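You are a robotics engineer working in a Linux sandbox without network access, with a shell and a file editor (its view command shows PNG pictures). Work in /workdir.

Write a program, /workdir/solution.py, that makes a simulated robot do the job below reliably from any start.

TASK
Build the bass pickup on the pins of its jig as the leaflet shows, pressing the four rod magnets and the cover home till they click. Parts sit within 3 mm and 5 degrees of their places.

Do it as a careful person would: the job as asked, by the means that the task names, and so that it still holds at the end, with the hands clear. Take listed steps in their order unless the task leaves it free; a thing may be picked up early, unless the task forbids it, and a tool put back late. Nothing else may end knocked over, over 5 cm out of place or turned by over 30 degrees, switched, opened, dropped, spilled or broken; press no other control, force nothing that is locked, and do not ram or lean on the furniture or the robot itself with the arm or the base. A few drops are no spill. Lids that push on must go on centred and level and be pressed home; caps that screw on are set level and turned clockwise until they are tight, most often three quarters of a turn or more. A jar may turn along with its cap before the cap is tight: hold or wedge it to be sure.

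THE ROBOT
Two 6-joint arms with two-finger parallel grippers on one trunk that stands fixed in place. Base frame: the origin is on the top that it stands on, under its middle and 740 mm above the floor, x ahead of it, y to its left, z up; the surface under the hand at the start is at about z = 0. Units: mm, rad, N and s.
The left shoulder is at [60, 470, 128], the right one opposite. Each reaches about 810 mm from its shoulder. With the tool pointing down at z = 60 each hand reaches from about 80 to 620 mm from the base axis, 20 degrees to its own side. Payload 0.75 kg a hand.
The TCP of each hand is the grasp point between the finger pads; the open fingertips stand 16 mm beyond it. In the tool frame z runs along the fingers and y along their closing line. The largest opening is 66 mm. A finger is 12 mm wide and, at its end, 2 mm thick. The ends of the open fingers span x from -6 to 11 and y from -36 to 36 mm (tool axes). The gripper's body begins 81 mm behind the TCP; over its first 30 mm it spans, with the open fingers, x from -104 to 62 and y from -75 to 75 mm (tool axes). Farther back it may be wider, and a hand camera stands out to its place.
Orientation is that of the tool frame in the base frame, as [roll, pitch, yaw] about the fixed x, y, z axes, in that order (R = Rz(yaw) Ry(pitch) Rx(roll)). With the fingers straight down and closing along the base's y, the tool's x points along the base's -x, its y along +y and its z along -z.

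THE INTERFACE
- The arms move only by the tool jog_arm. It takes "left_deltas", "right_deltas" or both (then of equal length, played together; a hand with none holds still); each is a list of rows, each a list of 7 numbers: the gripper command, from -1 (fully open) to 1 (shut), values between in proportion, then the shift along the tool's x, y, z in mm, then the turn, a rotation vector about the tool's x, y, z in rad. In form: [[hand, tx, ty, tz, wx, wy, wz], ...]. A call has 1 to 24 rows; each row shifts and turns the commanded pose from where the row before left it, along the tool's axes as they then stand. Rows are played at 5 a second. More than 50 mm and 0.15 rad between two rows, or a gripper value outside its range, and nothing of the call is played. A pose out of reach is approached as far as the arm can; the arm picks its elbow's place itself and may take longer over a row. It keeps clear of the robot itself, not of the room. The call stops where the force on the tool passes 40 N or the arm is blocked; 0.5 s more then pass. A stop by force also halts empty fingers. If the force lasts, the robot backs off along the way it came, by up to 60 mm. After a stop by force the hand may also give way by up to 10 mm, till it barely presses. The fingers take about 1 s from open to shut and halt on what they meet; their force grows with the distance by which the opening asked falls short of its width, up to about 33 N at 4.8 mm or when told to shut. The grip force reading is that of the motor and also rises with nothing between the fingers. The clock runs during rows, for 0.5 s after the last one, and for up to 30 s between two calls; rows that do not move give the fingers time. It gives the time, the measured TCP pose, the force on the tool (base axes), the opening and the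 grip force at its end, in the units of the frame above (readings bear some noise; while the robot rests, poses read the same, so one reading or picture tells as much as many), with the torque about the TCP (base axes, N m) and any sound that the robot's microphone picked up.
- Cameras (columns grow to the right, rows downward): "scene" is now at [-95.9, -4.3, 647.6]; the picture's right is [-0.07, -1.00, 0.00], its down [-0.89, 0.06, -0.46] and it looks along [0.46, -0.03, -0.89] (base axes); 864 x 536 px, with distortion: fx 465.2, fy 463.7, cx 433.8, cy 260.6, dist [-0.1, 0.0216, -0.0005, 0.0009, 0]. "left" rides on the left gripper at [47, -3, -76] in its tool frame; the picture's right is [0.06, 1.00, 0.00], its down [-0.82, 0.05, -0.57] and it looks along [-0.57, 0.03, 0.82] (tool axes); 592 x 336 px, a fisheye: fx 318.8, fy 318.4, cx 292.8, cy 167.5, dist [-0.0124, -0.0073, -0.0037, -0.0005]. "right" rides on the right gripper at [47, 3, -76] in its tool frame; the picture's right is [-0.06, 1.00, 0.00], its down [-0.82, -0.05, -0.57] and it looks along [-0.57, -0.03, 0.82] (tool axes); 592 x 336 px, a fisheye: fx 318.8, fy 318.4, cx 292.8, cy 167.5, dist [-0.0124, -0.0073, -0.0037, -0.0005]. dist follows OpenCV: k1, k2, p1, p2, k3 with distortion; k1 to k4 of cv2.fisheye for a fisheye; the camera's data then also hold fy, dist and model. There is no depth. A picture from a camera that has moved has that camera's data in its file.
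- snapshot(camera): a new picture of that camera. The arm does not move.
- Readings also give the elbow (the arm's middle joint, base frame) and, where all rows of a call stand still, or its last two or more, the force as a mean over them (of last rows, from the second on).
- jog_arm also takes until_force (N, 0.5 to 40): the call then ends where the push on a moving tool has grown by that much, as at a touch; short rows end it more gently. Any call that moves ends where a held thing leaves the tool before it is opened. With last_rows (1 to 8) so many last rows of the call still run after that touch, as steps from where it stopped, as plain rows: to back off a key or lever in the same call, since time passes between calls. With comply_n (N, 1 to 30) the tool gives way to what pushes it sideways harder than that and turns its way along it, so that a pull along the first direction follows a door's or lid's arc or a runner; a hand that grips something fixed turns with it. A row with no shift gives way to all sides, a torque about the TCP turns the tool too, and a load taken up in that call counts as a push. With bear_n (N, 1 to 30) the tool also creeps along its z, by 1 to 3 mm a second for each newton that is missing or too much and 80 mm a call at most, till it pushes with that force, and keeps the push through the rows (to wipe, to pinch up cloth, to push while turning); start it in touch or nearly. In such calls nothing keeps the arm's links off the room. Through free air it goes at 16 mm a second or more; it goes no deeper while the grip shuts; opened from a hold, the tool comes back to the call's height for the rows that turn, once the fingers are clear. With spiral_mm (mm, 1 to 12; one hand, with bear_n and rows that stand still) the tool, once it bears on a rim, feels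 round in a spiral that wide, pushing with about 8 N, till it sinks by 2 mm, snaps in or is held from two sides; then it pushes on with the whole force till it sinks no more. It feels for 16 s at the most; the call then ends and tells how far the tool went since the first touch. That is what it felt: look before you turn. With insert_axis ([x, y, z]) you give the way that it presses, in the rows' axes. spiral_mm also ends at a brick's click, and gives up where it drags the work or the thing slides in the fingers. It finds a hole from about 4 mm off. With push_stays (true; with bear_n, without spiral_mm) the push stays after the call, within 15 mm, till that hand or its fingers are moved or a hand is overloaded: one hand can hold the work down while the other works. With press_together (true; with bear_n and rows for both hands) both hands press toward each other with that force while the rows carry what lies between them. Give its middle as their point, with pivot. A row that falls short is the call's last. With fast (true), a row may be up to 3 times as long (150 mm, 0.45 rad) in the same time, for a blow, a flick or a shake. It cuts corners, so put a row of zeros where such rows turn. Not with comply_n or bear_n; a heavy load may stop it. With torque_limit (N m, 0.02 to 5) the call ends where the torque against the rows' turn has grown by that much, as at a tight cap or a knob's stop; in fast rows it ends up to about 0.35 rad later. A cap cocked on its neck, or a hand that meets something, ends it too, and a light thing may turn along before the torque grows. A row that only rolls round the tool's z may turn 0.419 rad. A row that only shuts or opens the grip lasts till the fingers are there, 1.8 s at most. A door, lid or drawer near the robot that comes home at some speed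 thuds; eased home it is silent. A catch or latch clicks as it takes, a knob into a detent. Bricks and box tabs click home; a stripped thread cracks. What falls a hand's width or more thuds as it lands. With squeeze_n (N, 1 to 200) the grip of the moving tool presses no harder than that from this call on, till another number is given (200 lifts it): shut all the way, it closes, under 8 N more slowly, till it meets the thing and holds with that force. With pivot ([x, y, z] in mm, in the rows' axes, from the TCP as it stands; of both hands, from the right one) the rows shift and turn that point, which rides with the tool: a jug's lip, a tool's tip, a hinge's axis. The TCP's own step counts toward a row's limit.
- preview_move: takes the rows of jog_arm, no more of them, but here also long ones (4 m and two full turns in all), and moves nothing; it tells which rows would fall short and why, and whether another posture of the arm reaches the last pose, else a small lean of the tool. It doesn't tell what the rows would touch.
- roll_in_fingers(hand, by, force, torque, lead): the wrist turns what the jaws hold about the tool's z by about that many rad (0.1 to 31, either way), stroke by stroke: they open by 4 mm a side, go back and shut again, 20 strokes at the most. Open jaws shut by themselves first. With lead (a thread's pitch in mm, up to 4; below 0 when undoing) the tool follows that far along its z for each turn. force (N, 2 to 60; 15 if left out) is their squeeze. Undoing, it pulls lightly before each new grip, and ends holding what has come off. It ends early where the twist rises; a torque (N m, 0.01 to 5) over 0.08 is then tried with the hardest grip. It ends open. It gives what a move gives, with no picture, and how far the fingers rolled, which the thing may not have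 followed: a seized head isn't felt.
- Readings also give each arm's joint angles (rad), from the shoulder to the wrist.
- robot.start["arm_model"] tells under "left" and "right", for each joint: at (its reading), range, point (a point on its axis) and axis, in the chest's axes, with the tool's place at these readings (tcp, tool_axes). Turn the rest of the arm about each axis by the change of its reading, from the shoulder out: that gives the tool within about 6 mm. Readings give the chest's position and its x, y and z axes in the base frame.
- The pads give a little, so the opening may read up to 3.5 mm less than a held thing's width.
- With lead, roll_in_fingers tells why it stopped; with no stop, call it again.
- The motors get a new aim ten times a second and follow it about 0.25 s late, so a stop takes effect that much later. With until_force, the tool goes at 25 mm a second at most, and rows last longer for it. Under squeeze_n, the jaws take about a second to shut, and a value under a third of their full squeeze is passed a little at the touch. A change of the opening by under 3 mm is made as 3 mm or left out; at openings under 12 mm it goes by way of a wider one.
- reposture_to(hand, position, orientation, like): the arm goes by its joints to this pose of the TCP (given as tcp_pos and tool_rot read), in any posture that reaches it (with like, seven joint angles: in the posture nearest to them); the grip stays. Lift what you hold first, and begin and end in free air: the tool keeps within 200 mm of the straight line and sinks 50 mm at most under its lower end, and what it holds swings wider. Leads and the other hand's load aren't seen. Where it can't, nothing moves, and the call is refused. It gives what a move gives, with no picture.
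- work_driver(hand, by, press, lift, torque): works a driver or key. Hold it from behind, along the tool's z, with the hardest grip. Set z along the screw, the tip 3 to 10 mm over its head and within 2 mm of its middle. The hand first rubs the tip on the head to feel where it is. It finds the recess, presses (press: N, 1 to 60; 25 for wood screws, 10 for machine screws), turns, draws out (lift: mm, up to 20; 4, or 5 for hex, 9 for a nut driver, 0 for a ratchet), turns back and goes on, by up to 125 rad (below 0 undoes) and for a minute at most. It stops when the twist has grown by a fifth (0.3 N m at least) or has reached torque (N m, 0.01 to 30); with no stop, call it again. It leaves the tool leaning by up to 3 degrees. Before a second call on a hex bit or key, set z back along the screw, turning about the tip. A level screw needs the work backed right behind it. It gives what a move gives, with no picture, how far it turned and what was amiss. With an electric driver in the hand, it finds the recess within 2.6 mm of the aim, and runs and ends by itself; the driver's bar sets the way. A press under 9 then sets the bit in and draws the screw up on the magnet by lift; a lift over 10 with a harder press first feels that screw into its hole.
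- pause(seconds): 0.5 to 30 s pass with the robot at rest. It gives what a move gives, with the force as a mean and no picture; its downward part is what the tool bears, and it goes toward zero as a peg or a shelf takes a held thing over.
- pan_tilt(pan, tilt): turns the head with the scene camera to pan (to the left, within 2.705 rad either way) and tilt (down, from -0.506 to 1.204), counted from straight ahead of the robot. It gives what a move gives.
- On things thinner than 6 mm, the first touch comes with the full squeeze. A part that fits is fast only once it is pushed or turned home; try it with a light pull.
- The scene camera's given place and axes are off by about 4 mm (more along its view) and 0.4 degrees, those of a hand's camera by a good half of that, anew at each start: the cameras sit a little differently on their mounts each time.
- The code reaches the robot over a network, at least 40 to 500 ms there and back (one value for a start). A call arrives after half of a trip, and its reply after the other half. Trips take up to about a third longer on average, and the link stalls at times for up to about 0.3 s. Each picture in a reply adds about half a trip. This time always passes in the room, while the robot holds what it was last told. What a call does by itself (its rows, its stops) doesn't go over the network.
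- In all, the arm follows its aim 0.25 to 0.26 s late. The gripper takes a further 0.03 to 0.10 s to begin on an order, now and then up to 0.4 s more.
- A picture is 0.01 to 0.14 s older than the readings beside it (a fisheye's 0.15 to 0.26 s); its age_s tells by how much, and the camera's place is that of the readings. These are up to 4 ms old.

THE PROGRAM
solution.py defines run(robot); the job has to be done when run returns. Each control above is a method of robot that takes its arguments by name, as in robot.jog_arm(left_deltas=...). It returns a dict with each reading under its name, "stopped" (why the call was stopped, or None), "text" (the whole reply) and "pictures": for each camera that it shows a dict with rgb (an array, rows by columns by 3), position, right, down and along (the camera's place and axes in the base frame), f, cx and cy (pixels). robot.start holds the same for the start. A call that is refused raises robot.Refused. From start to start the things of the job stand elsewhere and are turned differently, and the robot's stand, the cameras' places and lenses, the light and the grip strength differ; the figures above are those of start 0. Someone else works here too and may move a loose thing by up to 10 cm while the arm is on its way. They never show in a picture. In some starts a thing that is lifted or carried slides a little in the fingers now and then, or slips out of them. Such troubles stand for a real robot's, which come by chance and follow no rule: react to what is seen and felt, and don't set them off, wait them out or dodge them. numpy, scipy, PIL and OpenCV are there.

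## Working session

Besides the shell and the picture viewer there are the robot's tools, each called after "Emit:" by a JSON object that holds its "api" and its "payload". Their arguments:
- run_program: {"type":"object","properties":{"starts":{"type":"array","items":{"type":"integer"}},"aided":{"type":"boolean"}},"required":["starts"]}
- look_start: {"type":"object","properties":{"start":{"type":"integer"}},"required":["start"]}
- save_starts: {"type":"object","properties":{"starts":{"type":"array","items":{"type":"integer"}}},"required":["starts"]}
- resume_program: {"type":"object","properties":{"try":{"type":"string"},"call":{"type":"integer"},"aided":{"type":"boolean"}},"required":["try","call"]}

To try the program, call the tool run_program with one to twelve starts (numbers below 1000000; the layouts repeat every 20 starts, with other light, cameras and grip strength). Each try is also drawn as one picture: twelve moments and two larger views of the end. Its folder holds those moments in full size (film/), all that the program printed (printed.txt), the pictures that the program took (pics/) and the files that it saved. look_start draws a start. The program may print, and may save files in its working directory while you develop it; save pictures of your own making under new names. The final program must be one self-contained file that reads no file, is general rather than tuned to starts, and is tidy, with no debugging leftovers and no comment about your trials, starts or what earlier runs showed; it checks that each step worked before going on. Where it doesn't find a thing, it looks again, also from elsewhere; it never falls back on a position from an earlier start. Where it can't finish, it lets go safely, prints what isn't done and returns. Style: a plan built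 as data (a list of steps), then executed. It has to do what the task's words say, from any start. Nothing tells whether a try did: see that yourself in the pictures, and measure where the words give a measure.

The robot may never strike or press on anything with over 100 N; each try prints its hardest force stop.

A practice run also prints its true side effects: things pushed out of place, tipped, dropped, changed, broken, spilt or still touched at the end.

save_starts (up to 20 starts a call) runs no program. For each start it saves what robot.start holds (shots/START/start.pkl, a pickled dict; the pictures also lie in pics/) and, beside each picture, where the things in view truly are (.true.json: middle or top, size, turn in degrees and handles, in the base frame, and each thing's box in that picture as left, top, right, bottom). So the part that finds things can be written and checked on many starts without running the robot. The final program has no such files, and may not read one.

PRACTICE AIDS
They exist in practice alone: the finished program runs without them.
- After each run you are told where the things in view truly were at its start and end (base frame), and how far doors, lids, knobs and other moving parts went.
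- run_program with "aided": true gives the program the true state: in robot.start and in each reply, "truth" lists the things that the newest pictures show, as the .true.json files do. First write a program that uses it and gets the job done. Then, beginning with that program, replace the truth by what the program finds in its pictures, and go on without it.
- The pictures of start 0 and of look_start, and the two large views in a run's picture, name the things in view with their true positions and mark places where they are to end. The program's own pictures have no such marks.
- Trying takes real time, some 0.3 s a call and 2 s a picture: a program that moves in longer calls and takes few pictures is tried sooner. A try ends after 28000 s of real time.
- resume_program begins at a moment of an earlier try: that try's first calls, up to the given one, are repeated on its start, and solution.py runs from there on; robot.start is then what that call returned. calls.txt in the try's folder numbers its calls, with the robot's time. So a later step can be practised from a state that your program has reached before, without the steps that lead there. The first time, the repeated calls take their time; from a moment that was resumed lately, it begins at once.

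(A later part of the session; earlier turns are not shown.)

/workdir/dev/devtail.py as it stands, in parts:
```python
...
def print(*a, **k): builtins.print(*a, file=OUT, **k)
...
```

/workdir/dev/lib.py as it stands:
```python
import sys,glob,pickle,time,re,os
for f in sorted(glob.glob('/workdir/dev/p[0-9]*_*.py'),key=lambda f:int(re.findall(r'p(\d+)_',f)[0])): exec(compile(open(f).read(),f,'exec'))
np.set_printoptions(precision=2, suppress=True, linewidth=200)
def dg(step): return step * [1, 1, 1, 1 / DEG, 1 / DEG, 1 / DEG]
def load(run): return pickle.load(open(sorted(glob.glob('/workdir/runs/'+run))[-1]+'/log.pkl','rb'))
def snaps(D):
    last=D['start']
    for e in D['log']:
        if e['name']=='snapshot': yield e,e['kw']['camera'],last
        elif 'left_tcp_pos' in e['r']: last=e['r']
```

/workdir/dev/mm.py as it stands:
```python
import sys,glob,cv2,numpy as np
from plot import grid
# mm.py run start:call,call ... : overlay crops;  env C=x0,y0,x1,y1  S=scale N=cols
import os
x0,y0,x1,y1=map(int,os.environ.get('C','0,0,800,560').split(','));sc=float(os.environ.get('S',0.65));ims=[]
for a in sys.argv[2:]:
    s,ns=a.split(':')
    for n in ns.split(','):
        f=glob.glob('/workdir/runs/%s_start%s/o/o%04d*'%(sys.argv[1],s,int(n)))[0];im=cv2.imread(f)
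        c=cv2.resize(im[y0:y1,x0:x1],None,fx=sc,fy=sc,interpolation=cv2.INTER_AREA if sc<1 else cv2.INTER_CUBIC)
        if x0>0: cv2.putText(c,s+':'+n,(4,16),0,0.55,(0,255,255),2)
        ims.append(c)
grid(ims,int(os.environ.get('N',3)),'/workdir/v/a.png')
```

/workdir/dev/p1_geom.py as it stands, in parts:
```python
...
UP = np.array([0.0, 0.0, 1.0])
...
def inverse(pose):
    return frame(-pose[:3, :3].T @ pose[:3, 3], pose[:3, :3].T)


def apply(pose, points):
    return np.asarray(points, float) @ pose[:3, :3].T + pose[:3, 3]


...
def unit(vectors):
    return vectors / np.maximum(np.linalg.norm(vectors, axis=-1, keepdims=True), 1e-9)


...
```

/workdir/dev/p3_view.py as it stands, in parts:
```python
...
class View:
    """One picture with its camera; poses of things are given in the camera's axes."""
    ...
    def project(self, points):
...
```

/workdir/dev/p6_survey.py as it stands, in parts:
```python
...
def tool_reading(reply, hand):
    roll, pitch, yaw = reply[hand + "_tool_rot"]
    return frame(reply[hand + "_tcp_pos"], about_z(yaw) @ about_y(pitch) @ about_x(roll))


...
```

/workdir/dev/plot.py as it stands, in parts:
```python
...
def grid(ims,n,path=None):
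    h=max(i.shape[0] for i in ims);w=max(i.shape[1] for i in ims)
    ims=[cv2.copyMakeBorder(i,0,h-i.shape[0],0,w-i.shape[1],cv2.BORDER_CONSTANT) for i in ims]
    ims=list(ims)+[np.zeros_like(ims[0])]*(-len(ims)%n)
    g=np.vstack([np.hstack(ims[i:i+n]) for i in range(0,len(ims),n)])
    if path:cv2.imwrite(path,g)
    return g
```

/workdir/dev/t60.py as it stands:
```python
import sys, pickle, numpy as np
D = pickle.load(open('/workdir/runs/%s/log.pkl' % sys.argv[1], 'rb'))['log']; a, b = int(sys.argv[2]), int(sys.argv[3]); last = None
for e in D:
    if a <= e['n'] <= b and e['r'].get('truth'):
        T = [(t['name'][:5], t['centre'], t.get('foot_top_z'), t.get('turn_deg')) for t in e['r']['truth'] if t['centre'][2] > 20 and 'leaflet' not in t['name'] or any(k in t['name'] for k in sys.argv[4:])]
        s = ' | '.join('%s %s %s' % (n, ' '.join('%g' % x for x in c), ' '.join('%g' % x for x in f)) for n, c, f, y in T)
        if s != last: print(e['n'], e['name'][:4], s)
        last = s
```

```bash
cd /workdir/dev; awk '/^done: magnet 4/{f=1} f' ../runs/043_start155/out.txt | sed 's/  */ /g' | cut -c1-130 | head -9; awk '/^done: short/{f=1} f' ../runs/043_start162/out.txt | sed 's/  */ /g' | cut -c1-130 | head -42; cat t72.py; python3 t60.py 043_start162 540 570 | sed 's/rod m/r/g' | cut -c1-200 | tail -12
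```

```text
done: magnet 4 pressed into the long plate
#375 SEAT coil left h279 l0 r0.0 a0 g14 e0 cost 0.5 at [193. 29. -0.]
 s #378 coil m0.97 [ 1.6 -0.7 -0.8 0.2]
 s #380 coil m0.92 [ 0.4 -0.2 0.2 0.1]
 t True 3 [ 0. -0.3 0.6 0. 0.8 -0.1]
 s #384 coil m0.80 [-0. -0.4 0.1 0. ]
 g 24.0 [ 3.5 0. 18.1]
 #386 the held thing left the tool; the comman {}
coil round the magnets: the left arm did not arrive: stopped in row 4 (left hand): the held thing left the tool; the commanded pos
done: short plate onto the magnets
#465 SEAT cover right h40 l-20 r0.0 a0 g14 e0 cost 1.0 at [410. -80. 0.]
 s #467 cover m0.96 [-1.3 -0.4 0.8 -0.9]
 s #469 cover m0.95 [-0.1 0.1 0.3 -0. ]
 t False 7 [-0.1 0.1 -0.6 -0.4 -0.8 -0.3]
 s #477 cover m0.91 [-0.2 -0.2 -0.1 0. ]
 g 31.0 [ 9.4 -0. 20.3]
 a #484 [ 1.4 -1.3 46.3 0.1 -0.2 0.2] m0.87 slid [ 0.1 -0. 0. 0.1] jig m0.99 [-0.7 0. -0.3]
 a #487 [-1.6 0.8 18.5 0.2 0.1 -0.1] m0.89 slid [-0. 0. 0. 0.] jig m0.98 [-0.9 0. -0.2]
 t True 15 [ 1.1 -0.7 11.4 -0.7 -1. 0.1] F[ 9. 12.7 5.2]
 a #503 [ 1. -0.4 11.3 -0.6 -1.1 0.2] m0.89 slid [ 0. 0. -0. -0.] jig m0.98 [-0.7 0. -0.1]
 t True 1 [-0.2 0.5 -0.7 0.1 0.1 0.1]
 t True 2 [ 0.3 0. -0.3 -0.1 -0. 0.1]
 a #507 [ 1.3 -0.4 17. -0.7 -1.1 0.3] m0.90 slid [-0. -0. 0. 0.] jig m0.98 [-0.7 0. -0.1]
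 a #510 [-0.6 0.8 22.4 0.1 0.1 0.4] m0.88 slid [-0. -0. 0. -0.] jig m0.98 [-0.7 0. -0.2]
 t True 10 [-1.1 0.6 13.4 0.8 0.6 0.3] F[10.8 17.3 6.1]
 a #521 [-1.1 0.6 13.5 0.8 0.6 0.3] m0.90 slid [-0. 0. -0. -0.] jig m0.98 [-0.7 0. -0.3]
 t False 3 [ 1.1 -0.6 1.9 -0.1 -0.3 -0.2]
 t False 3 [ 1.2 -0.5 1.3 -0.1 -0.3 0. ]
 a #528 [ 0.1 -0. 20.8 0.7 0.2 0.3] m0.90 slid [ 0. 0. -0. -0.1] jig m0.99 [-0.8 0. -0.3]
 a #531 [-1.1 0.6 19.7 -0. 0.2 -0.2] m0.89 slid [-0. -0. 0.1 -0. ] jig m0.98 [-0.7 0. -0.3]
 t True 6 [ 1. -0.2 13.2 -0.5 -0.8 -0. ] F[10.2 15.8 5.2]
 a #538 [ 1.1 -0.3 13.1 -0.5 -0.8 -0.1] m0.88 slid [-0. 0. -0. 0.] jig m0.98 [-0.7 0. -0.2]
 t False 3 [-1.6 1. -3. 0.1 0.3 0.1]
 t True 2 [ 0.3 0.3 0. 0.1 0.1 -0.1]
 a #544 [ 1.4 -0. 19.1 -0.4 -0.6 -0.2] m0.89 slid [-0. -0. 0. 0.] jig m0.99 [-0.8 0. -0.3]
 a #547 [-0.7 0.6 22.8 -0.2 -0.3 0.1] m0.88 slid [ 0. -0. -0. -0.] jig m0.99 [-0.7 0. -0.3]
 t True 14 [ 0.4 -0.6 10.5 -0.1 -0.3 0.3] F[ 7.8 10.8 7.2]
 a #562 [ 0.5 -0.7 10.8 -0.1 -0.3 0.3] m0.88 slid [-0. 0. -0. -0.] jig m0.98 [-0.8 0. -0.5]
 #563 {' first touch': [-2.4, -0.9, -0.2], 'heard': 'pop, pop, pop, pop'}
 a #565 [ 0.8 0.7 1.8 -1.6 -1. 0. ] m0.82 slid [0.1 0. 0. 1.4] jig m0.94 [-0.7 0.1 -0.3]
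 s #569 cover m0.82 [-0.7 -0.1 1.6 0.2]
 s #569 cover m0.84 [-0.7 -0.5 -5.8 0.2]
 c [-0.1 0.7 1.6 -0.6 -0.9 0.2]
 PRESS cover 28
 t True 12 [-0.3 0.6 -2.1 0.2 -0. 0.1] F[ 3.9 -4.6 13.2]
 #589 {'heard': 'snap'}
 p 28 F[-0.2 0.4 2.9]
 s #593 cover m0.83 [ 0.5 0.4 0.6 -0.3]
 s #593 cover m0.86 [ 0.2 1. -6.2 -0.2]
 c [ 0.4 -0.5 0.6 0.5 0.9 -0.3]
 PRESS magnet 12
from lib import *
from plot import grid
CASES = [('034_start129', 645), ('039_start3008', 384), ('039_start2007', 225), ('040_start5014', 370), ('040_start5019', 150), ('039_start4002', 350), ('041_start6004', 214), ('040_start5014', 470), ('040_start5019', 530)]
ims = []
for run, n in CASES:
    D = load(run); e = next(e for e in D['log'] if e['n'] >= n and e['name'] == 'snapshot' and e['kw']['camera'] == 'scene')
    v = View(e['pics']['scene']); T = e['r']['truth']
    c = [t['centre'] for t in T if 'long' in t['name']][0]
    p = v.project(apply(inverse(v.pose), np.array(c, float))).astype(int)
    im = cv2.resize(v.rgb[p[1] - 50:p[1] + 50, p[0] - 70:p[0] + 70, ::-1].astype(np.uint8), None, fx=3, fy=3, interpolation=cv2.INTER_CUBIC)
    cv2.putText(im, '%s #%d' % (run, e['n']), (4, 16), 0, 0.55, (0, 255, 255), 2); ims.append(im)
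    print(run, e['n'], 'jig', c, [(t['name'][:5], t['centre'], t['tilt'], t['yaw']) for t in T if np.hypot(*(np.array(t['centre']) - c)[:2]) < 130 and t['centre'][2] not in (40, 31, 38) and t['centre'][2] > 9])
grid(ims, 3, '/workdir/v/a.png')
550 jog_ long  370 80 31 30 32 | coppe 369 81 38 32 43 | short 369 79 44 43 45 | r 370 108 40 30 49 | r 370 51 40 30 49 | r 370 70 40 30 49 | r 370 89 40 30 49 | oval  371 81 56 48 64
555 jog_ long  370 80 31 30 32 | coppe 369 81 38 32 43 | short 369 79 44 43 45 | r 370 108 40 30 49 | r 370 51 40 30 49 | r 370 70 40 30 49 | r 370 89 40 30 49 | oval  371 81 55 48 63
556 jog_ long  370 80 31 30 32 | coppe 369 81 38 32 43 | short 369 79 44 43 45 | r 370 108 40 30 49 | r 370 51 40 30 49 | r 370 70 40 30 49 | r 370 89 40 30 49 | oval  370 79 53 45 61
557 jog_ long  370 80 31 30 32 | coppe 369 81 38 32 43 | short 369 79 44 43 45 | r 370 108 40 30 49 | r 370 51 40 30 49 | r 370 70 40 30 49 | r 370 89 40 30 49 | oval  370 79 52 44 60
558 jog_ long  370 80 31 30 32 | coppe 369 81 38 32 43 | short 369 79 44 43 45 | r 370 108 40 30 49 | r 370 51 40 30 49 | r 370 70 40 30 49 | r 370 89 40 30 49 | oval  370 79 52 43 60
559 jog_ long  370 80 31 30 32 | coppe 369 81 38 32 43 | short 370 79 44 43 45 | r 370 108 40 30 49 | r 370 51 40 30 49 | r 370 70 40 30 49 | r 370 89 40 30 49 | oval  371 80 51 43 59
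560 jog_ long  370 80 31 30 32 | coppe 369 81 38 32 43 | short 370 80 44 43 45 | r 370 108 40 30 49 | r 370 51 40 30 49 | r 370 70 40 30 49 | r 370 89 40 30 49 | oval  371 81 52 44 60
561 jog_ long  370 80 31 30 32 | coppe 369 81 38 32 43 | short 370 80 44 43 45 | r 370 109 40 30 49 | r 370 52 40 30 49 | r 370 71 40 30 49 | r 370 90 40 30 49 | oval  371 80 50 42 58
562 snap long  370 80 31 30 32 | coppe 370 81 38 32 43 | short 370 80 44 43 45 | r 370 109 40 30 49 | r 370 52 40 30 49 | r 370 71 40 30 49 | r 370 90 40 30 49 | oval  371 80 49 41 57
563 jog_ long  369 80 31 30 33 | coppe 369 80 38 32 44 | short 369 80 44 43 45 | r 369 108 40 30 49 | r 369 51 40 30 49 | r 369 70 40 30 49 | r 369 89 40 30 49 | oval  369 80 41 33 49
564 jog_ long  370 80 31 30 33 | coppe 369 81 38 32 44 | short 369 80 44 43 45 | r 370 108 40 30 49 | r 369 51 40 30 49 | r 369 70 40 30 49 | r 369 89 40 30 49 | oval  369 80 41 33 49
566 jog_ long  370 80 31 30 32 | coppe 369 81 38 32 43 | short 370 80 44 43 45 | r 370 108 40 30 49 | r 369 51 40 30 49 | r 369 70 40 30 49 | r 369 89 40 30 49 | oval  369 80 41 34 49
```

```bash
cd /workdir/dev; cat > t77.py <<'EOF'
import sys, glob, re
for pat in sys.argv[2:]:
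  for d in sorted(glob.glob('/workdir/runs/%s*' % pat)):
    try: L = open(d + '/out.txt').read().split('\n')
    except: continue
    on = False; out = []; after = False
    for l in L:
        if re.match(r'#\d+ (SEAT|STAGE)', l): on = 'SEAT ' + sys.argv[1] in l; g = False; continue
        if not on: continue
        if l.startswith('  g '): g = True; continue
        if not g: continue
        if 'PRESS' in l or l.startswith('done'): on = False; continue
        v = re.findall(r'-?\d+\.\d*', l)
        if l.startswith('  t') and 'F[' in l: after = l.split()[1][0]
        elif l.startswith('  a') and after: out.append('%s%.0f(%s,%s)' % (after if after != '.' else '>', float(v[2]), v[0], v[1]) if after == 'T' or float(v[2]) > 4 else 'ok'); after = False
        elif 'first touch' in l: out.append('SPIRAL'); after = '.'
        elif l.startswith('  p '): out.append('push'); after = '.'
        if 'pop' in l: out.append('POP%d' % l.count('pop'))
    if out != ['ok'] and out: print(d.split('/')[-1].replace('_start', ':'), *out)
    elif out: N = globals().get('N', 0) + 1
print('clean', N)
EOF
python3 t77.py cover 034 037 038 043; python3 t77.py short 034 037 038 043 | cut -c1-200; python3 t77.py coil 034 037 038 043 | cut -c1-200
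```

```text
034:120 T2(-0.3,-0.1) POP1 push push push push push push
034:122 T1(0.7,-0.5) POP4 push push push push push push
034:123 T1(1.,-0.4) push
034:124 T13(0.3,-0.) SPIRAL
034:125 T2(1.2,-0.5) push
034:126 T2(-0.3,-0.2) push
034:127 T2(0.3,-0.4) push
034:133 T13(-1.6,0.9) SPIRAL >7(0.7,-0.6) push
034:137 T2(-0.8,0.3) push
034:138 T2(0.8,-0.3) push
034:139 T1(1.1,-0.4) push
037:102 T2(0.6,-0.5)
037:120 T2(-0.6,-0.4)
037:121 T2(-1.,-0.6)
037:122 T12(-0.2,-0.2) T2(0.4,0.1)
037:123 T20(0.3,-0.4) T1(1.4,-0.5)
037:124 T12(0.9,0.5) T1(1.8,0.8)
037:127 T13(0.1,-0.7) T12(1.,0.1) T2(0.1,-0.2)
037:133 T1(1.1,-0.6)
038:140 T1(-0.5,-0.8)
038:141 T10(-1.6,-0.7) T2(-1.1,-0.8)
038:142 T13(0.6,-0.5) T2(0.4,-0.4)
038:143 T2(0.3,-0.4)
038:144 T1(0.1,0.5)
038:145 T2(0.6,-0.4)
038:146 T1(0.7,-0.5)
038:147 T13(0.2,-0.4) T1(0.7,-0.7)
038:148 T2(0.2,-0.6)
038:149 T12(-1.5,1.) T12(-0.8,0.4) T12(-1.6,0.7) T1(0.3,0.2)
038:151 T2(0.4,-0.8)
043:152 T2(0.4,-0.4)
043:153 T2(-0.,0.1)
043:154 T5(0.4,-0.4)
043:156 T12(0.1,-0.3) T12(0.2,-0.) T13(0.4,-0.4) T12(0.8,-0.8) SPIRAL >6(0.4,-0.6) T2(0.5,-0.5)
043:157 T13(-0.1,-0.1) T2(-1.,0.7)
043:158 T2(0.7,-0.4)
043:159 T2(0.5,-0.4)
043:160 T2(-0.7,-0.3)
043:161 T2(-0.3,-0.2)
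043:162 T11(1.,-0.4) T14(-1.1,0.6) T13(1.1,-0.3) T11(0.5,-0.7) SPIRAL POP4 ok
043:163 T1(0.8,-0.4)
034:120 T6(0.9,0.5) SPIRAL POP1 >6(1.7,1.5) push >9(3.8,1.5) T-0(-0.5,0.4) push push push push
034:122 T6(0.1,0.9) SPIRAL ok
034:123 T4(-1.,-0.3) push ok POP4 push ok push push push push
034:124 T5(0.8,0.5) SPIRAL ok
034:125 T5(0.,0.3) SPIRAL ok
034:126 T3(-1.1,-0.2) push ok
034:127 T5(0.4,0.4) SPIRAL POP1 ok push push push push
034:133 T4(0.1,-0.4) push ok POP1 push ok push push
034:137 T3(-0.1,0.4) push ok
034:138 T2(-0.,-0.1)
034:139 T1(-0.3,-0.4)
037:102 T6(-0.9,-1.) T6(-0.5,-0.5) T6(-0.6,-0.6) T6(-0.5,-0.4) SPIRAL POP1 >5(0.6,2.8) T6(-0.8,-0.9) SPIRAL POP3 ok
037:120 T5(-0.9,-0.3) T1(-0.7,-0.2)
037:121 T5(0.,-0.1) T6(-1.3,-0.4) T6(-1.2,-0.2) T6(-1.1,-0.8) SPIRAL ok
037:122 T7(0.4,0.7) T6(1.,1.) T6(0.7,1.4) T6(0.2,0.2) SPIRAL POP2 ok
037:123 T3(-0.9,-0.4)
037:124 T5(0.9,0.7) T4(-0.3,-0.1)
037:127 T5(0.6,0.6) T5(0.4,0.6)
037:133 T5(-1.2,-0.8)
038:140 T4(-1.,-0.6)
038:141 T4(-1.,-0.6)
038:142 T6(0.,-0.1) T6(0.1,0.7)
038:143 T5(0.6,0.3)
038:144 T2(-0.,0.4)
038:145 T4(0.3,0.1)
038:146 T1(-1.1,-0.2)
038:147 T5(-0.1,0.2)
038:148 T6(-0.1,0.) T6(0.3,-0.1)
038:149 T4(0.3,0.9)
038:151 T3(-0.6,-0.7)
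043:152 T3(0.5,0.1)
043:153 T2(0.4,0.4)
043:154 T6(0.3,0.4) T2(-0.3,-0.5)
043:156 T6(0.2,0.4) T6(0.3,0.4) T6(0.3,0.4) T6(0.7,1.2) SPIRAL >6(-0.3,1.4) T6(0.,0.4) SPIRAL >6(2.2,8.) T6(0.3,0.5) SPIRAL ok
043:157 T0(-1.6,-0.7)
043:158 T6(-0.4,-0.3)
043:159 T5(-0.7,-0.4)
043:160 T1(0.4,-0.2)
043:161 T5(0.6,0.4)
043:162 T6(0.,0.8) T6(0.1,0.9) T6(0.2,0.7) T6(0.2,0.4) SPIRAL >8(-1.,0.3) T7(0.2,1.1) SPIRAL ok
043:163 T3(-0.5,-0.2)
034:120 T-1(0.9,0.5)
034:122 T1(0.6,0.8)
034:123 T-0(0.1,-0.6)
034:124 T-0(-0.4,0.6)
034:125 T-0(1.2,-0.3)
034:126 T-0(0.9,-0.4)
034:127 T0(-1.1,-0.7)
034:129 T-0(-1.3,1.)
034:133 T-0(-0.6,-0.6)
034:137 T-0(-0.5,-0.4)
034:138 T-0(1.1,-0.4)
034:139 T-0(1.1,-0.6)
037:102 T-0(1.2,0.4)
037:120 T0(-0.,0.9)
037:121 T-0(0.,-0.1)
037:122 T0(0.7,-0.2)
037:123 T0(-0.2,-0.1)
037:124 T-0(0.2,-0.2)
037:127 T0(-0.3,0.)
037:133 T-0(-0.1,0.1)
038:140 T2(-1.3,0.1)
038:141 T0(0.4,-0.1)
038:142 T0(1.3,0.8)
038:143 T-0(1.,-0.6)
038:144 T-0(-0.9,-0.1)
038:145 T0(0.4,0.4)
038:146 T-0(-0.6,0.1)
038:147 T-0(-1.2,0.1)
038:148 T1(0.8,-0.6)
038:149 POP1 T-0(-1.3,1.2)
038:151 T0(-1.4,-0.6)
043:154 T1(0.2,-0.4)
043:156 T1(0.1,-0.4)
043:160 T1(-0.3,0.9)
043:161 T0(0.9,-0.7)
043:162 T0(0.8,0.2)
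clean 6Traceback (most recent call last):
  File "/workdir/dev/t77.py", line 21, in <module>
    print('clean', N)
                   ^
NameError: name 'N' is not defined
Traceback (most recent call last):
  File "/workdir/dev/t77.py", line 21, in <module>
    print('clean', N)
                   ^
NameError: name 'N' is not defined
```

```bash
cd /workdir/dev; for s in 156 162; do awk '/^done: coil/{f=1} /^done: short/{f=0} f' ../runs/043_start$s/out.txt | sed 's/  */ /g' | cut -c1-130 | grep -v '^ t \(True\|False\) [123] [^F]*$' | head -22; done
```

```text
done: coil round the magnets
#434 SEAT short plate left h271 l0 r0.0 a0 g14 e0 cost 0.5 at [366. 169. 16.]
 s #436 short m0.93 [ 0.6 0.3 -0.7 -0. ]
 s #436 parts m0.98 [0.1 0.3 0.1 0. ]
 s #438 short m0.93 [-0.1 0.1 -0.2 0. ]
 t True 5 [-0.1 -0. 0.4 0.2 0.3 0.9]
 s #444 short m0.90 [ 0.2 -0.2 0.2 0.1]
 g 25.0 [ 3.5 0. 11.7]
 a #451 [-0.8 0.5 39. -0. 0.1 -0.1] m0.89 slid [-0. 0. 0.1 0. ] jig m0.84 [-0.1 -0.3 0.1]
 a #454 [ 0.6 0.7 16.3 0.5 -0.1 0.3] m0.90 slid [-0. -0. -0. 0.] jig m0.80 [ 0.3 -0.4 0.2]
 t True 6 [ 0.1 0.1 5.9 0.3 -0. 0.3] F[ 0.8 -1.2 5.4]
 a #461 [0.2 0.4 5.9 0.4 0.5 0.3] m0.83 slid [-0.2 -0. -0.1 0.5] jig m0.73 [-0. -0.4 0.3]
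 a #464 [-0.1 0.4 11.5 0.3 0.4 0.2] m0.90 slid [ 0.2 0. 0. -0.3] jig m0.73 [ 0.1 -0.5 0.2]
 a #467 [-0.4 -1.2 12. -0.2 -0. -0.3] m0.84 slid [ 0.1 0. -0. -0.1] jig m0.73 [ 0. -0.4 0.1]
 t True 8 [ 0.2 0.5 6.4 0.2 -0.8 -0.3] F[ 7.5 -12.5 5.9]
 a #476 [ 0.3 0.4 6.2 0.2 -0.6 -0.3] m0.86 slid [-0.1 -0. 0. 0.2] jig m0.74 [ 0.1 -0.4 0.2]
 a #481 [ 0.3 0.5 12. 0.1 -0.7 -0.4] m0.93 slid [ 0. 0. 0. -0.1] jig m0.70 [ 0. -0.5 0.4]
 a #484 [ 0.3 -0.6 12.9 -0.1 0.3 0.2] m0.88 slid [-0. -0. 0. -0.] jig m0.74 [ 0.1 -0.4 0.3]
 t True 8 [ 0.3 0.5 5.9 0.2 -0.6 0.1] F[ 7.2 -11.8 7.3]
 a #493 [ 0.3 0.4 5.9 0.2 -0.3 0.1] m0.84 slid [-0.1 -0. -0. 0.2] jig m0.77 [ 0.1 -0.5 0.3]
 a #498 [ 0.5 0.9 12.4 0.3 -0.6 0.1] m0.91 slid [ 0.1 0. 0. -0.2] jig m0.75 [ 0.1 -0.5 0.3]
 a #501 [-0.5 0.1 13.7 -0. 0.2 0. ] m0.91 slid [ 0. 0. -0. -0.] jig m0.74 [-0. -0.5 0.1]
done: coil round the magnets
#345 SEAT short plate left h63 l0 r0.0 a0 g14 e0 cost 0.4 at [386. 312. 16.]
 s #347 short m0.95 [-0.1 -1.5 -0.8 -0.4]
 s #347 parts m0.99 [-0.3 -1.3 -0.4 -0.1]
 s #349 short m0.93 [-0.2 0.1 0.1 0. ]
 s #353 short m0.93 [-0.2 -0.3 0.1 0. ]
 g 24.8 [ 3.4 -0. 11. ]
 a #361 [ 0.7 -0.3 37.4 -0.1 0.1 0. ] m0.85 slid [-0. 0. 0.1 0.1] jig m0.80 [-0.4 0.1 -0. ]
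 a #364 [ 0.3 0.2 13.9 0.1 -0.1 -0.1] m0.88 slid [-0.1 -0. 0. 0. ] jig m0.72 [-0.3 0. 0.1]
 t True 8 [ 0. 0.8 6.5 -0.4 0.5 -0. ] F[-2.4 4.7 5. ]
 a #373 [ 0. 0.8 6.4 -0.3 0.7 -0. ] m0.84 slid [ 0. -0. -0. 0.2] jig m0.77 [-0.4 -0.1 0.2]
 a #379 [-0.3 0.6 12.5 -0.6 1. 0.1] m0.89 slid [-0. 0. 0. -0.2] jig m0.74 [-0.4 -0.2 0.2]
 a #382 [ 1.3 -0.8 14.2 0. -0.2 0.1] m0.88 slid [-0. -0. -0.1 -0.2] jig m0.74 [-0.6 -0.1 0.1]
 t True 8 [ 0.1 1. 5.8 -0.2 0.2 -0.1] F[ 2.6 -1.8 12.9]
 a #391 [ 0.1 0.9 5.9 -0.1 0. -0.1] m0.84 slid [-0. -0. -0.1 -0.3] jig m0.73 [-0.6 -0.2 0. ]
 a #396 [-0.4 0.3 11.7 -0.5 0.2 0.1] m0.90 slid [ 0.1 0. 0. -0.3] jig m0.74 [-0.5 -0.2 0. ]
 a #399 [ 1.9 0.3 11.8 0.2 -0.2 -0.2] m0.89 slid [-0. 0. 0. -0.2] jig m0.73 [-0.4 -0.1 0. ]
 t True 20 [ 0.4 0.9 6.4 0.1 -0.1 -0.2] F[ 5.2 -4.8 11.9]
 a #420 [ 0.2 0.7 6.4 0.2 -0.3 -0.1] m0.86 slid [ 0. -0. -0.1 -0.2] jig m0.77 [-0.3 -0.3 0.1]
 a #426 [-0.2 0.8 11.6 -0.1 -0.2 0. ] m0.89 slid [ 0. 0. -0. -0.3] jig m0.77 [-0.4 -0.3 0.1]
 a #429 [-1. 0.3 12.9 0.1 -0.2 -0.1] m0.89 slid [-0. 0. 0. -0.1] jig m0.66 [-0.3 0. 0. ]
 t True 7 [ 0.4 0.3 6.4 0.7 -1.1 -0.1] F[ 7. -5.9 7.2]
```

```bash
cd /workdir/dev; C=180,100,640,380 S=1.3 N=2 python3 mm.py 043 156:461,493 162:373,420
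```

```text
(no output)
```

View /workdir/v/a.png

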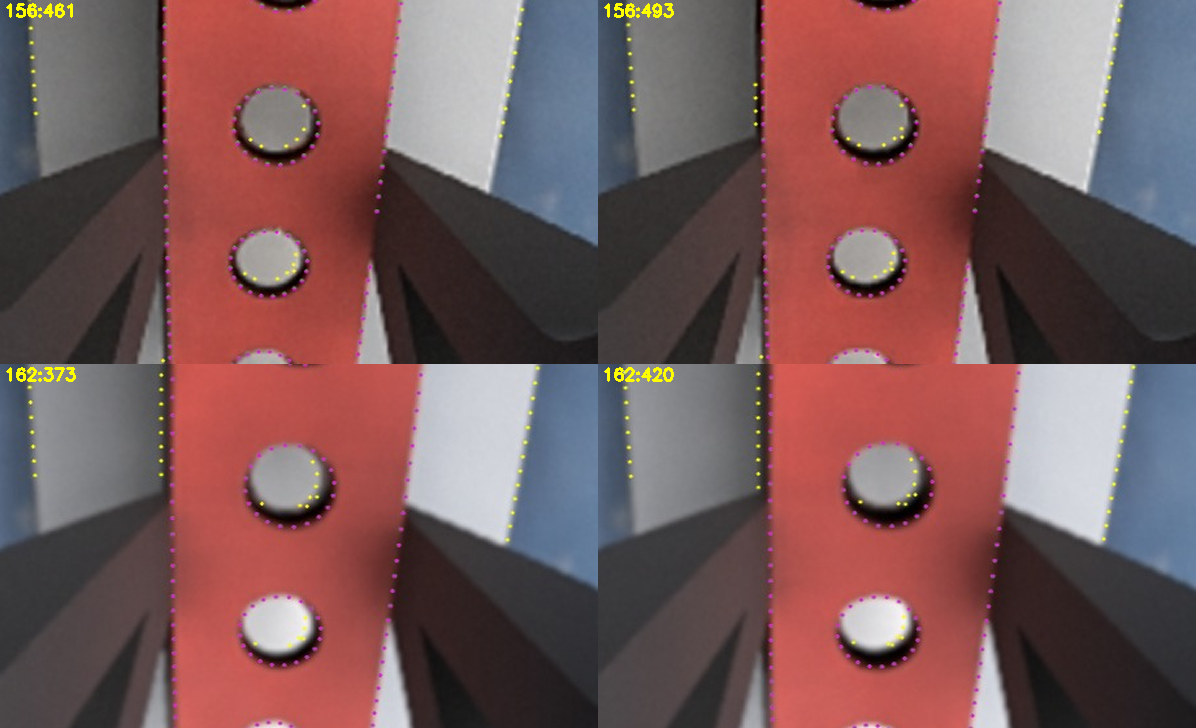

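```bash
cd /workdir/dev; cat > t78.py <<'EOF'
from lib import *
rows = []
for pat in sys.argv[2:]:
  for d in sorted(glob.glob('/workdir/runs/%s*' % pat)):
    L = open(d + '/out.txt').read().split('\n'); D = None
    on = False; after = False; out = []
    for l in L:
        if re.match(r'#\d+ (SEAT|STAGE)', l): on = 'SEAT ' + sys.argv[1] in l; g = False; hand = 'left' if ' left ' in l else 'right'; continue
        if not on: continue
        if l.startswith('  g '): g = True; continue
        if not g: continue
        if 'PRESS' in l or l.startswith('done'): on = False; continue
        v = [float(x) for x in re.findall(r'-?\d+\.\d*', l)]
        if l.startswith('  t') and 'F[' in l: after = v
        elif l.startswith('  a') and after:
            n = int(re.findall(r'#(\d+)', l)[0]); D = D or load(d.split('/')[-1])
            r = [e['r'] for e in D['log'] if e['n'] < n and hand + '_tcp_pos' in e['r']][-1]; T = tool_reading(r, hand)
            ahead = unit(-T[:3, 0] * [1, 1, 0]); ahead = np.array([0, np.sign(ahead[1]), 0]); side = np.cross(UP, ahead)
            m = v[0] * ahead + v[1] * side; out_dir = unit((T[:3, 3] - [60, 470 if hand == 'left' else -470, 0]) * [1, 1, 0])
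            stuck = v[2] > (5.85 if sys.argv[1] == 'short' else 8)
            out.append('%s%.1f(%.1f %.1f y%.1f)' % ('*' if stuck else '', v[2], m @ out_dir, m @ np.cross(UP, out_dir) * (1 if hand == 'left' else -1), v[5])); after = False
            rows.append((stuck, m @ out_dir, m @ np.cross(UP, out_dir) * (1 if hand == 'left' else -1), v[5], m[0], m[1] * (1 if hand == 'left' else -1)))
    if any('*' in o for o in out): print(d[-3:], hand[0], *out)
rows = np.array(rows)
for s in (0, 1): print('stuck', s, (rows[:, 0] == s).sum(), rows[rows[:, 0] == s, 1:].mean(0), rows[rows[:, 0] == s, 1:].std(0))
EOF
python3 t78.py short 037 038 043; python3 t78.py cover 037 038 043
```

```text
122 r *6.6(0.8 0.3 y0.2) *6.5(1.4 0.2 y-0.0) *6.5(1.4 0.6 y-0.1) *6.5(0.3 0.0 y-0.3)
142 r *6.2(-0.1 -0.1 y-0.1) 5.8(0.5 0.5 y-0.5)
148 r *6.1(-0.1 0.0 y0.1) 5.7(0.2 -0.2 y0.4)
156 r *5.9(0.4 0.3 y0.3) *6.2(0.5 0.2 y-0.3) *5.9(0.5 0.2 y0.1) *6.1(1.2 0.7 y0.1) *6.3(0.2 0.4 y0.0) *6.4(0.5 0.3 y-0.1)
162 r *6.4(0.5 0.6 y-0.0) *5.9(0.6 0.6 y-0.1) *6.4(0.6 0.4 y-0.1) *6.4(0.4 0.2 y-0.1) *6.8(0.8 0.7 y0.0)
stuck 0 38 [ 0.69  0.1  -0.02  0.41 -0.56] [0.51 0.23 0.24 0.31 0.48]
stuck 1 17 [ 0.58  0.34 -0.02  0.61 -0.28] [0.43 0.25 0.15 0.4  0.28]
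122 r *12.5(-0.1 0.3 y-0.4) 2.1(0.3 -0.3 y-0.4)
123 r *20.1(0.5 0.2 y-0.0) 1.2(1.5 -0.2 y-0.1)
124 l *11.5(1.0 -0.0 y0.3) 1.1(2.0 -0.2 y0.4)
127 r *13.0(0.4 0.6 y0.4) *12.5(0.9 -0.5 y-0.3) 1.8(0.2 0.1 y0.1)
141 l *10.4(1.7 0.1 y0.3) 1.5(1.3 0.4 y0.2)
142 r *12.9(0.8 0.1 y0.2) 1.6(0.5 0.2 y0.1)
147 r *13.2(0.3 0.3 y-0.3) 1.4(0.9 0.4 y-0.0)
149 r *11.9(1.8 -0.1 y-0.5) *11.8(0.9 -0.2 y0.5) *11.7(1.7 -0.4 y0.3) 1.3(-0.1 0.3 y0.1)
156 r *12.4(0.2 0.2 y0.2) *12.2(0.2 -0.1 y-0.1) *12.6(0.5 0.1 y0.0) *12.4(1.1 0.3 y0.1) 2.0(0.7 0.2 y0.1)
157 r *13.0(0.0 -0.1 y0.4) 1.5(1.2 0.0 y-0.0)
162 r *11.3(1.1 -0.1 y0.2) *13.5(-1.3 0.0 y0.3) *13.1(1.1 -0.3 y-0.1) *10.8(0.8 0.4 y0.3)
stuck 0 29 [ 0.73  0.14 -0.01  0.46 -0.59] [0.43 0.2  0.21 0.22 0.42]
stuck 1 20 [ 0.68  0.04  0.09  0.38 -0.57] [0.69 0.27 0.28 0.36 0.64]
```

```bash
cd /workdir/dev; for r in 041 043; do python3 ins.py $r magnet 900 | awk '{n=gsub(/ t [TF] /,""); print}' | awk -F'first|it sank|#' '{print NF}' | sort | uniq -c | tr '\n' ' '; echo; done; python3 ins.py 043 magnet 900 | grep -v snap | head; python3 ins.py 043 magnet 900 | awk '{c=gsub(/#/,"#"); if (c>1) print}' | cut -c1-330;  python3 ins.py 043 long 900 | cut -c1-170
```

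```text
     44 3       2 5       1 6 
      2 2      45 3       1 4 
155 rl-40 | t F 4 [0. -0.2 2.5 -1.2 1.3 -0.3] | #339  [-0.3, 0.5, -2.0] | t F 3 [0.2 1.1 -0.5 -1.3 -1.1 -0.4] | t T 2 [-0.3 -0.7 -0.5 -0.3 -0.4 0.2] | t F 3 [-0.2 -0.5 -0.2 -0.5 -0.4 0.1] | t F 11 [-1.2 -0.3 1. 0.2 0.1 -0. ] | #364 it sank  [0.5, 0.0, -0.9], snap
152 ll0 | t T 19 [0.1 0.6 1. -0.3 0.8 -0.1]
153 ll20 | t T 21 [-0.9 0.1 1.2 0.5 0.3 -0.3]
154 ll0 | t T 7 [-0. 0.1 8.3 0.5 -0.2 0. ] | #79 it sank  [-0.2, 0.3, -6.8]
155 ll0 | t T 19 [0.2 0.1 1.4 -0.4 0.7 0.1]
156 ll0 | t T 12 [-0.2 -0.4 6.9 -0. -0.9 -0. ] | #84 it sank  [-0.1, 0.0, -5.7]
157 ll0 | t T 10 [-0.4 0. 5.9 0.6 -0.6 0.2] | #83  [-0.3, 0.0, -1.1]
158 ll0 | #64 the held thing left the tool; the comman  | e commanded pose is now the measured one | c False | c False | c False | c False
158 ll0 | t T 16 [-0.2 0.4 1.2 0.2 -0.6 0. ]
159 ll10 | t F 22 [-0.3 -0.4 0.7 0.1 -0.5 0.2]
160 ll20 | t T 16 [-0.5 -0.4 1.6 0.5 -0.7 -0. ]
161 ll10 | t T 19 [-0.7 -0.1 0.9 0.1 -0.7 0.3]
162 ll0 | t T 7 [0.3 1.1 8.3 -0.3 0.5 0.2] | #84 it sank  [-1.4, 1.5, -7.3]
163 ll10 | t T 15 [-0.3 -0. 1.1 0.5 -0.2 0.1]
```

```bash
cd /workdir/dev; cat t68.py; for f in $(grep -l "left the tool\|slipped out\|not seen in the hand\|thud" ../runs/*_start?/out.txt ../runs/*_start??/out.txt ../runs/*_start???/out.txt ../runs/*_start[5678]???/out.txt 2>/dev/null); do echo $f $(grep -m3 "left the tool\|slipped out\|not seen in the hand\|thud" $f | sed 's/  */ /g' | cut -c1-60 | tr '\n' '|'); done
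```

```text
import sys, pickle, numpy as np
# changes of the loose things' true places over the calls:  RUN name
D = pickle.load(open('/workdir/runs/%s/log.pkl' % sys.argv[1], 'rb')); seen = []
lo, hi = (int(sys.argv[3]), int(sys.argv[4])) if len(sys.argv) > 3 else (0, 1e9)
for e in D['log']:
    if e['name'] != 'snapshot' or not lo <= e['n'] <= hi: continue
    for t in e['r'].get('truth', []):
        if sys.argv[2] in t['name'] and not any(np.abs(np.array(t['centre']) - s).max() < 4 for s in seen) and not 38 < t['centre'][2]:
            seen.append(np.array(t['centre'])); print(e['n'], e['tag'], e['kw']['camera'], t['name'][:10], t['centre'], 'tilt', t.get('tilt'), 'yaw', t.get('yaw'))
../runs/030_start104/out.txt magnet 2 pressed into the long plate: the magnet is not seen|stopped: gave up after 8 attempts (the magnet is not seen in|
../runs/034_start129/out.txt #640 the held thing left the tool; the comman {}|short plate onto the magnets: the left arm did not arrive: s|
../runs/038_start146/out.txt #308 the held thing left the tool; the comman {}|coil round the magnets: the right arm did not arrive: stoppe|
../runs/043_start155/out.txt #386 the held thing left the tool; the comman {}|coil round the magnets: the left arm did not arrive: stopped|
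../runs/043_start158/out.txt #64 the held thing left the tool; the comman {}|long plate onto the pins: the left arm did not arrive: stopp|
../runs/042_start7001/out.txt magnet 4 pressed into the long plate: the magnet is not seen|
../runs/042_start8007/out.txt #693 the held thing left the tool; the comman {}|coil round the magnets: the right arm did not arrive: stoppe|
```

```bash
cd /workdir/dev; cat > t79.py <<'EOF'
import sys, pickle, numpy as np
for run, n, name in [('034_start129', 640, 'short'), ('038_start146', 308, 'coil'), ('043_start155', 386, 'coil'), ('043_start158', 64, 'long'), ('042_start8007', 693, 'coil')]:
    D = pickle.load(open('/workdir/runs/%s/log.pkl' % run, 'rb')); print(run); last = None
    for e in D['log']:
        if n - 2 <= e['n'] <= n + 22:
            h = [k[:-7] for k in e['kw'] if k.endswith('_deltas')]
            t = [(t['centre'], t.get('tilt'), t.get('yaw')) for t in e['r'].get('truth', []) if name in t['name'] and 'bar' not in t['name']]
            if e['n'] <= n + 1 and h and e['name'] == 'jog_arm': print('  ', e['n'], e['tag'], len(e['kw'][h[0] + '_deltas']), np.round(e['r'][h[0] + '_tcp_pos']), e['r'][h[0] + '_opening'], t, e['r'].get('heard'))
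            elif t and t != last and e['n'] > n: print('  ', e['n'], t); last = t
EOF
python3 t79.py; cat > t72.py <<'EOF'
from lib import *
from plot import grid
ims = []
for a in sys.argv[1:]:
    run, n, name = a.split(':'); D = load(run); e = next(e for e in D['log'] if e['n'] >= int(n) and e['name'] == 'snapshot' and e['kw']['camera'] == 'scene')
    v = View(e['pics']['scene']); t = [t for t in e['r']['truth'] if name in t['name']][0]
    p = v.project(apply(inverse(v.pose), np.array(t['centre'], float))).astype(int)
    im = cv2.resize(v.rgb[max(p[1] - 50, 0):p[1] + 50, p[0] - 70:p[0] + 70, ::-1].astype(np.uint8), (420, 300), interpolation=cv2.INTER_CUBIC)
    cv2.putText(im, '%s #%d t%s' % (run, e['n'], t['tilt']), (4, 16), 0, 0.55, (0, 255, 255), 2); ims.append(im)
grid(ims, 3, '/workdir/v/a.png')
EOF
python3 t72.py 043_start155:390:coil 043_start155:7:coil 042_start8008:91:long
```

```text
034_start129
   638 seat 24 [365.  13.  92.] 24.8 [([363.0, 5.0, 77.0], 22, 17.0)] None
   639 seat 24 [370. -43.  97.] 24.8 [([368.0, -53.0, 83.0], 8, 74.0)] None
   640 seat 8 [372. -57. 102.] 0.0 [([373.0, -69.0, 50.0], 18, 83.0)] None
   641 [([373.0, -69.0, 50.0], 18, 83.0)]
   642 [([373.0, -69.0, 50.0], 0, 83.0)]
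038_start146
   308 seat 16 [ 283. -168.   93.] 0.0 [([288.0, -196.0, 6.0], 180, 178.0)] None
   309 [([288.0, -196.0, 6.0], 180, 178.0)]
   328 [([288.0, -194.0, 57.0], 180, 177.0)]
   329 [([288.0, -194.0, 58.0], 180, 177.0)]
043_start155
   385 pick 8 [199.  30.  14.] 24.0 [([194.0, 28.0, 6.0], 0, -80.0)] None
   386 pick 4 [198.  30.  65.] 0.0 [([187.0, 27.0, 13.0], 90, -82.0)] None
   387 pick 6 [198.  30.  65.] 11.0 [([187.0, 27.0, 13.0], 90, -82.0)] None
   388 [([187.0, 27.0, 13.0], 90, -82.0)]
043_start158
   64 seat 24 [254. 141.  97.] 0.0 [([241.0, 158.0, 17.0], 0, -64.0)] None
   65 [([241.0, 158.0, 17.0], 0, -64.0)]
042_start8007
   692 pick 8 [ 416. -267.   19.] 24.0 [([415.0, -266.0, 6.0], 0, -30.0)] None
   693 pick 4 [ 417. -265.   73.] 0.0 [([414.0, -270.0, 6.0], 0, -43.0)] None
   694 pick 6 [ 416. -265.   72.] 11.1 [([414.0, -270.0, 6.0], 0, -43.0)] None
   695 [([414.0, -270.0, 6.0], 0, -43.0)]
   712 [([414.0, -269.0, 6.0], 0, -43.0)]
   713 [([413.0, -270.0, 56.0], 0, -43.0)]
   714 [([414.0, -270.0, 56.0], 0, -43.0)]
   715 [([414.0, -270.0, 57.0], 0, -43.0)]
```

View /workdir/v/a.png

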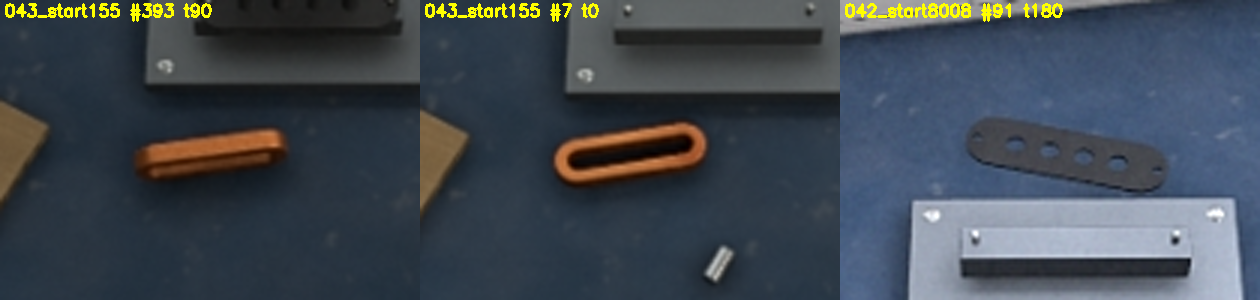

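```bash
cd /workdir/dev; awk '/^LANDED/{f=1} f' ../runs/042_start8008/out.txt | sed 's/  */ /g' | cut -c1-130 | grep -v '^ t \(True\|False\) [123] [^F]*$' | sed -n '1,48p' | grep -v '^ s\|^ a'; ls ../runs/042_start8008/o | sed -n '20,60p' | tr '\n' ' '
```

```text
LANDED #91 long [396.0, -17.0, 1.0] t180 y-104.0 jig [322. -21. -0.]
#94 SEAT long plate right h76 l0 r0.0 a0 g14 e0 cost 0.4 at [399. -18. 0.]
long plate onto the pins: the long plate is not where it was
#106 SEAT long plate right h257 l0 r0.0 a0 g14 e0 cost 0.3 at [426. -64. 0.]
 t True 13 [ 0.6 0.2 1. 0.6 -0.5 -0. ] F[5.7 7.3 8.3]
 g 30.8 [ 3.4 -0. 15.3]
 t True 16 [ 0.3 -0.3 1.9 0.3 0.7 0.1] F[ -8.6 -16.7 5.1]
 c [ 0.3 -0.1 0.6 -0.3 -0.8 0. ]
done: long plate onto the pins
#165 SEAT magnet left h232 l-40 r0.0 a-6 g14 e0 cost 0.9 at [188. 68. 5.]
 t True 10 [-1.1 1.2 -1. 0.3 0.1 -0.2] F[-4.7 10.1 8.7]
 g 8.0 [ 2.1 -0. 17. ]
 t False 5 [-0.2 0.5 2.5 0.6 -0.2 -0.1] F[-1.9 3.3 2.6]
 #197 {' first touch': [-0.1, -0.3, -2.1]}
 t False 8 [-0.6 0.5 2.3 0.1 -0.1 -0.4] F[ 2.1 -2.3 3.1]
 #217 {' first touch': [-1.3, 1.1, -1.2]}
 t False 5 [ 0.1 0.1 2.7 -0.1 -0.1 0.1] F[ 1.4 -0.1 3. ]
 #232 {' first touch': [-1.9, 1.9, -1.0]}
 t False 7 [ 0.5 -0.1 1.4 0.2 -0.5 -0. ] F[-6. 5.3 2.2]
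 #251 it sank {' first touch': [-0.7, -0.9, -2.8]}
magnet 1 pressed into the long plate: the magnet does not go into its seat
 t True 3 [ 1.7 0. -0.3 0.1 -0.3 0.1] F[-0.8 2.1 5.4]
#288 SEAT magnet left h210 l-40 r0.0 a-6 g14 e0 cost 0.8 at [204. 60. 5.]
 t True 10 [-1. 0.6 -1.2 0.3 0.2 -0.1] F[-4.7 8. 6.1]
o0124_pick.jpg o0127_seat.jpg o0132_seat.jpg o0135_seat.jpg o0152_seat.jpg o0156_check.jpg o0167_pick.jpg o0169_pick.jpg o0180_pick.jpg o0183_seat.jpg o0188_seat.jpg o0191_seat.jpg o0205_seat.jpg o0208_seat.jpg o0223_seat.jpg o0226_seat.jpg o0240_seat.jpg o0243_seat.jpg o0291_pick.jpg o0293_pick.jpg o0304_pick.jpg o0307_seat.jpg o0312_seat.jpg o0315_seat.jpg o0337_seat.jpg o0340_seat.jpg o0354_seat.jpg o0357_seat.jpg o0370_seat.jpg o0373_seat.jpg o0422_pick.jpg o0424_pick.jpg o0436_pick.jpg o0439_seat.jpg o0444_seat.jpg o0447_seat.jpg o0465_seat.jpg o0468_seat.jpg o0485_seat.jpg o0488_seat.jpg o0503_seat.jpg 
```

```bash
cd /workdir/dev; python3 t60.py 042_start8008 190 252 | grep -A1 '^19[67]\|^21[67]\|^23[12]\|^25[01]' | cut -c1-100; cat > t80.py <<'EOF'
from lib import *
from plot import grid
ims = []
for a in sys.argv[2:]:
    run, n = a.split(':'); D = load(run); e = next(e for e in D['log'] if e['n'] >= int(n) and e['name'] == 'snapshot' and e['kw']['camera'] != 'scene')
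    im = np.asarray(e['pics'][e['kw']['camera']]['rgb'])[..., ::-1]; x0, y0, x1, y1 = map(int, sys.argv[1].split(','))
    im = np.uint8(255 * np.clip(im[y0:y1, x0:x1] / np.percentile(im[y0:y1, x0:x1], 97), 0, 1) ** 0.7)
    im = cv2.resize(im, None, fx=3, fy=3, interpolation=cv2.INTER_CUBIC)
    cv2.putText(im, '%s #%d' % (run, e['n']), (4, 16), 0, 0.55, (0, 255, 255), 2); ims.append(im)
grid(ims, 2, '/workdir/v/a.png')
EOF
python3 t80.py 200,40,400,220 042_start8008:124 042_start8008:156 042_start8008:60 042_start8009:156
```

```text
196 jog_ long  320 -20 31 30 32 | rod m 319 9 40 30 50
197 jog_ long  321 -20 31 30 33 | rod m 321 8 40 30 50
198 jog_ long  320 -20 31 30 33 | rod m 321 8 40 30 50
--
216 jog_ long  320 -20 31 30 32 | rod m 320 10 42 32 52
217 jog_ long  320 -20 31 30 32 | rod m 319 9 40 30 49
218 jog_ long  320 -20 31 30 32 | rod m 320 9 40 30 49
--
231 jog_ long  320 -20 31 30 32 | rod m 321 10 43 33 53
232 jog_ long  320 -20 31 30 32 | rod m 319 9 39 30 49
233 jog_ long  320 -20 31 30 33 | rod m 319 9 40 30 49
--
250 jog_ long  320 -20 31 30 32 | rod m 321 10 42 33 52
251 jog_ long  321 -21 31 30 33 | rod m 321 7 40 30 49
252 jog_ long  320 -20 31 30 32 | rod m 320 8 40 30 50
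```

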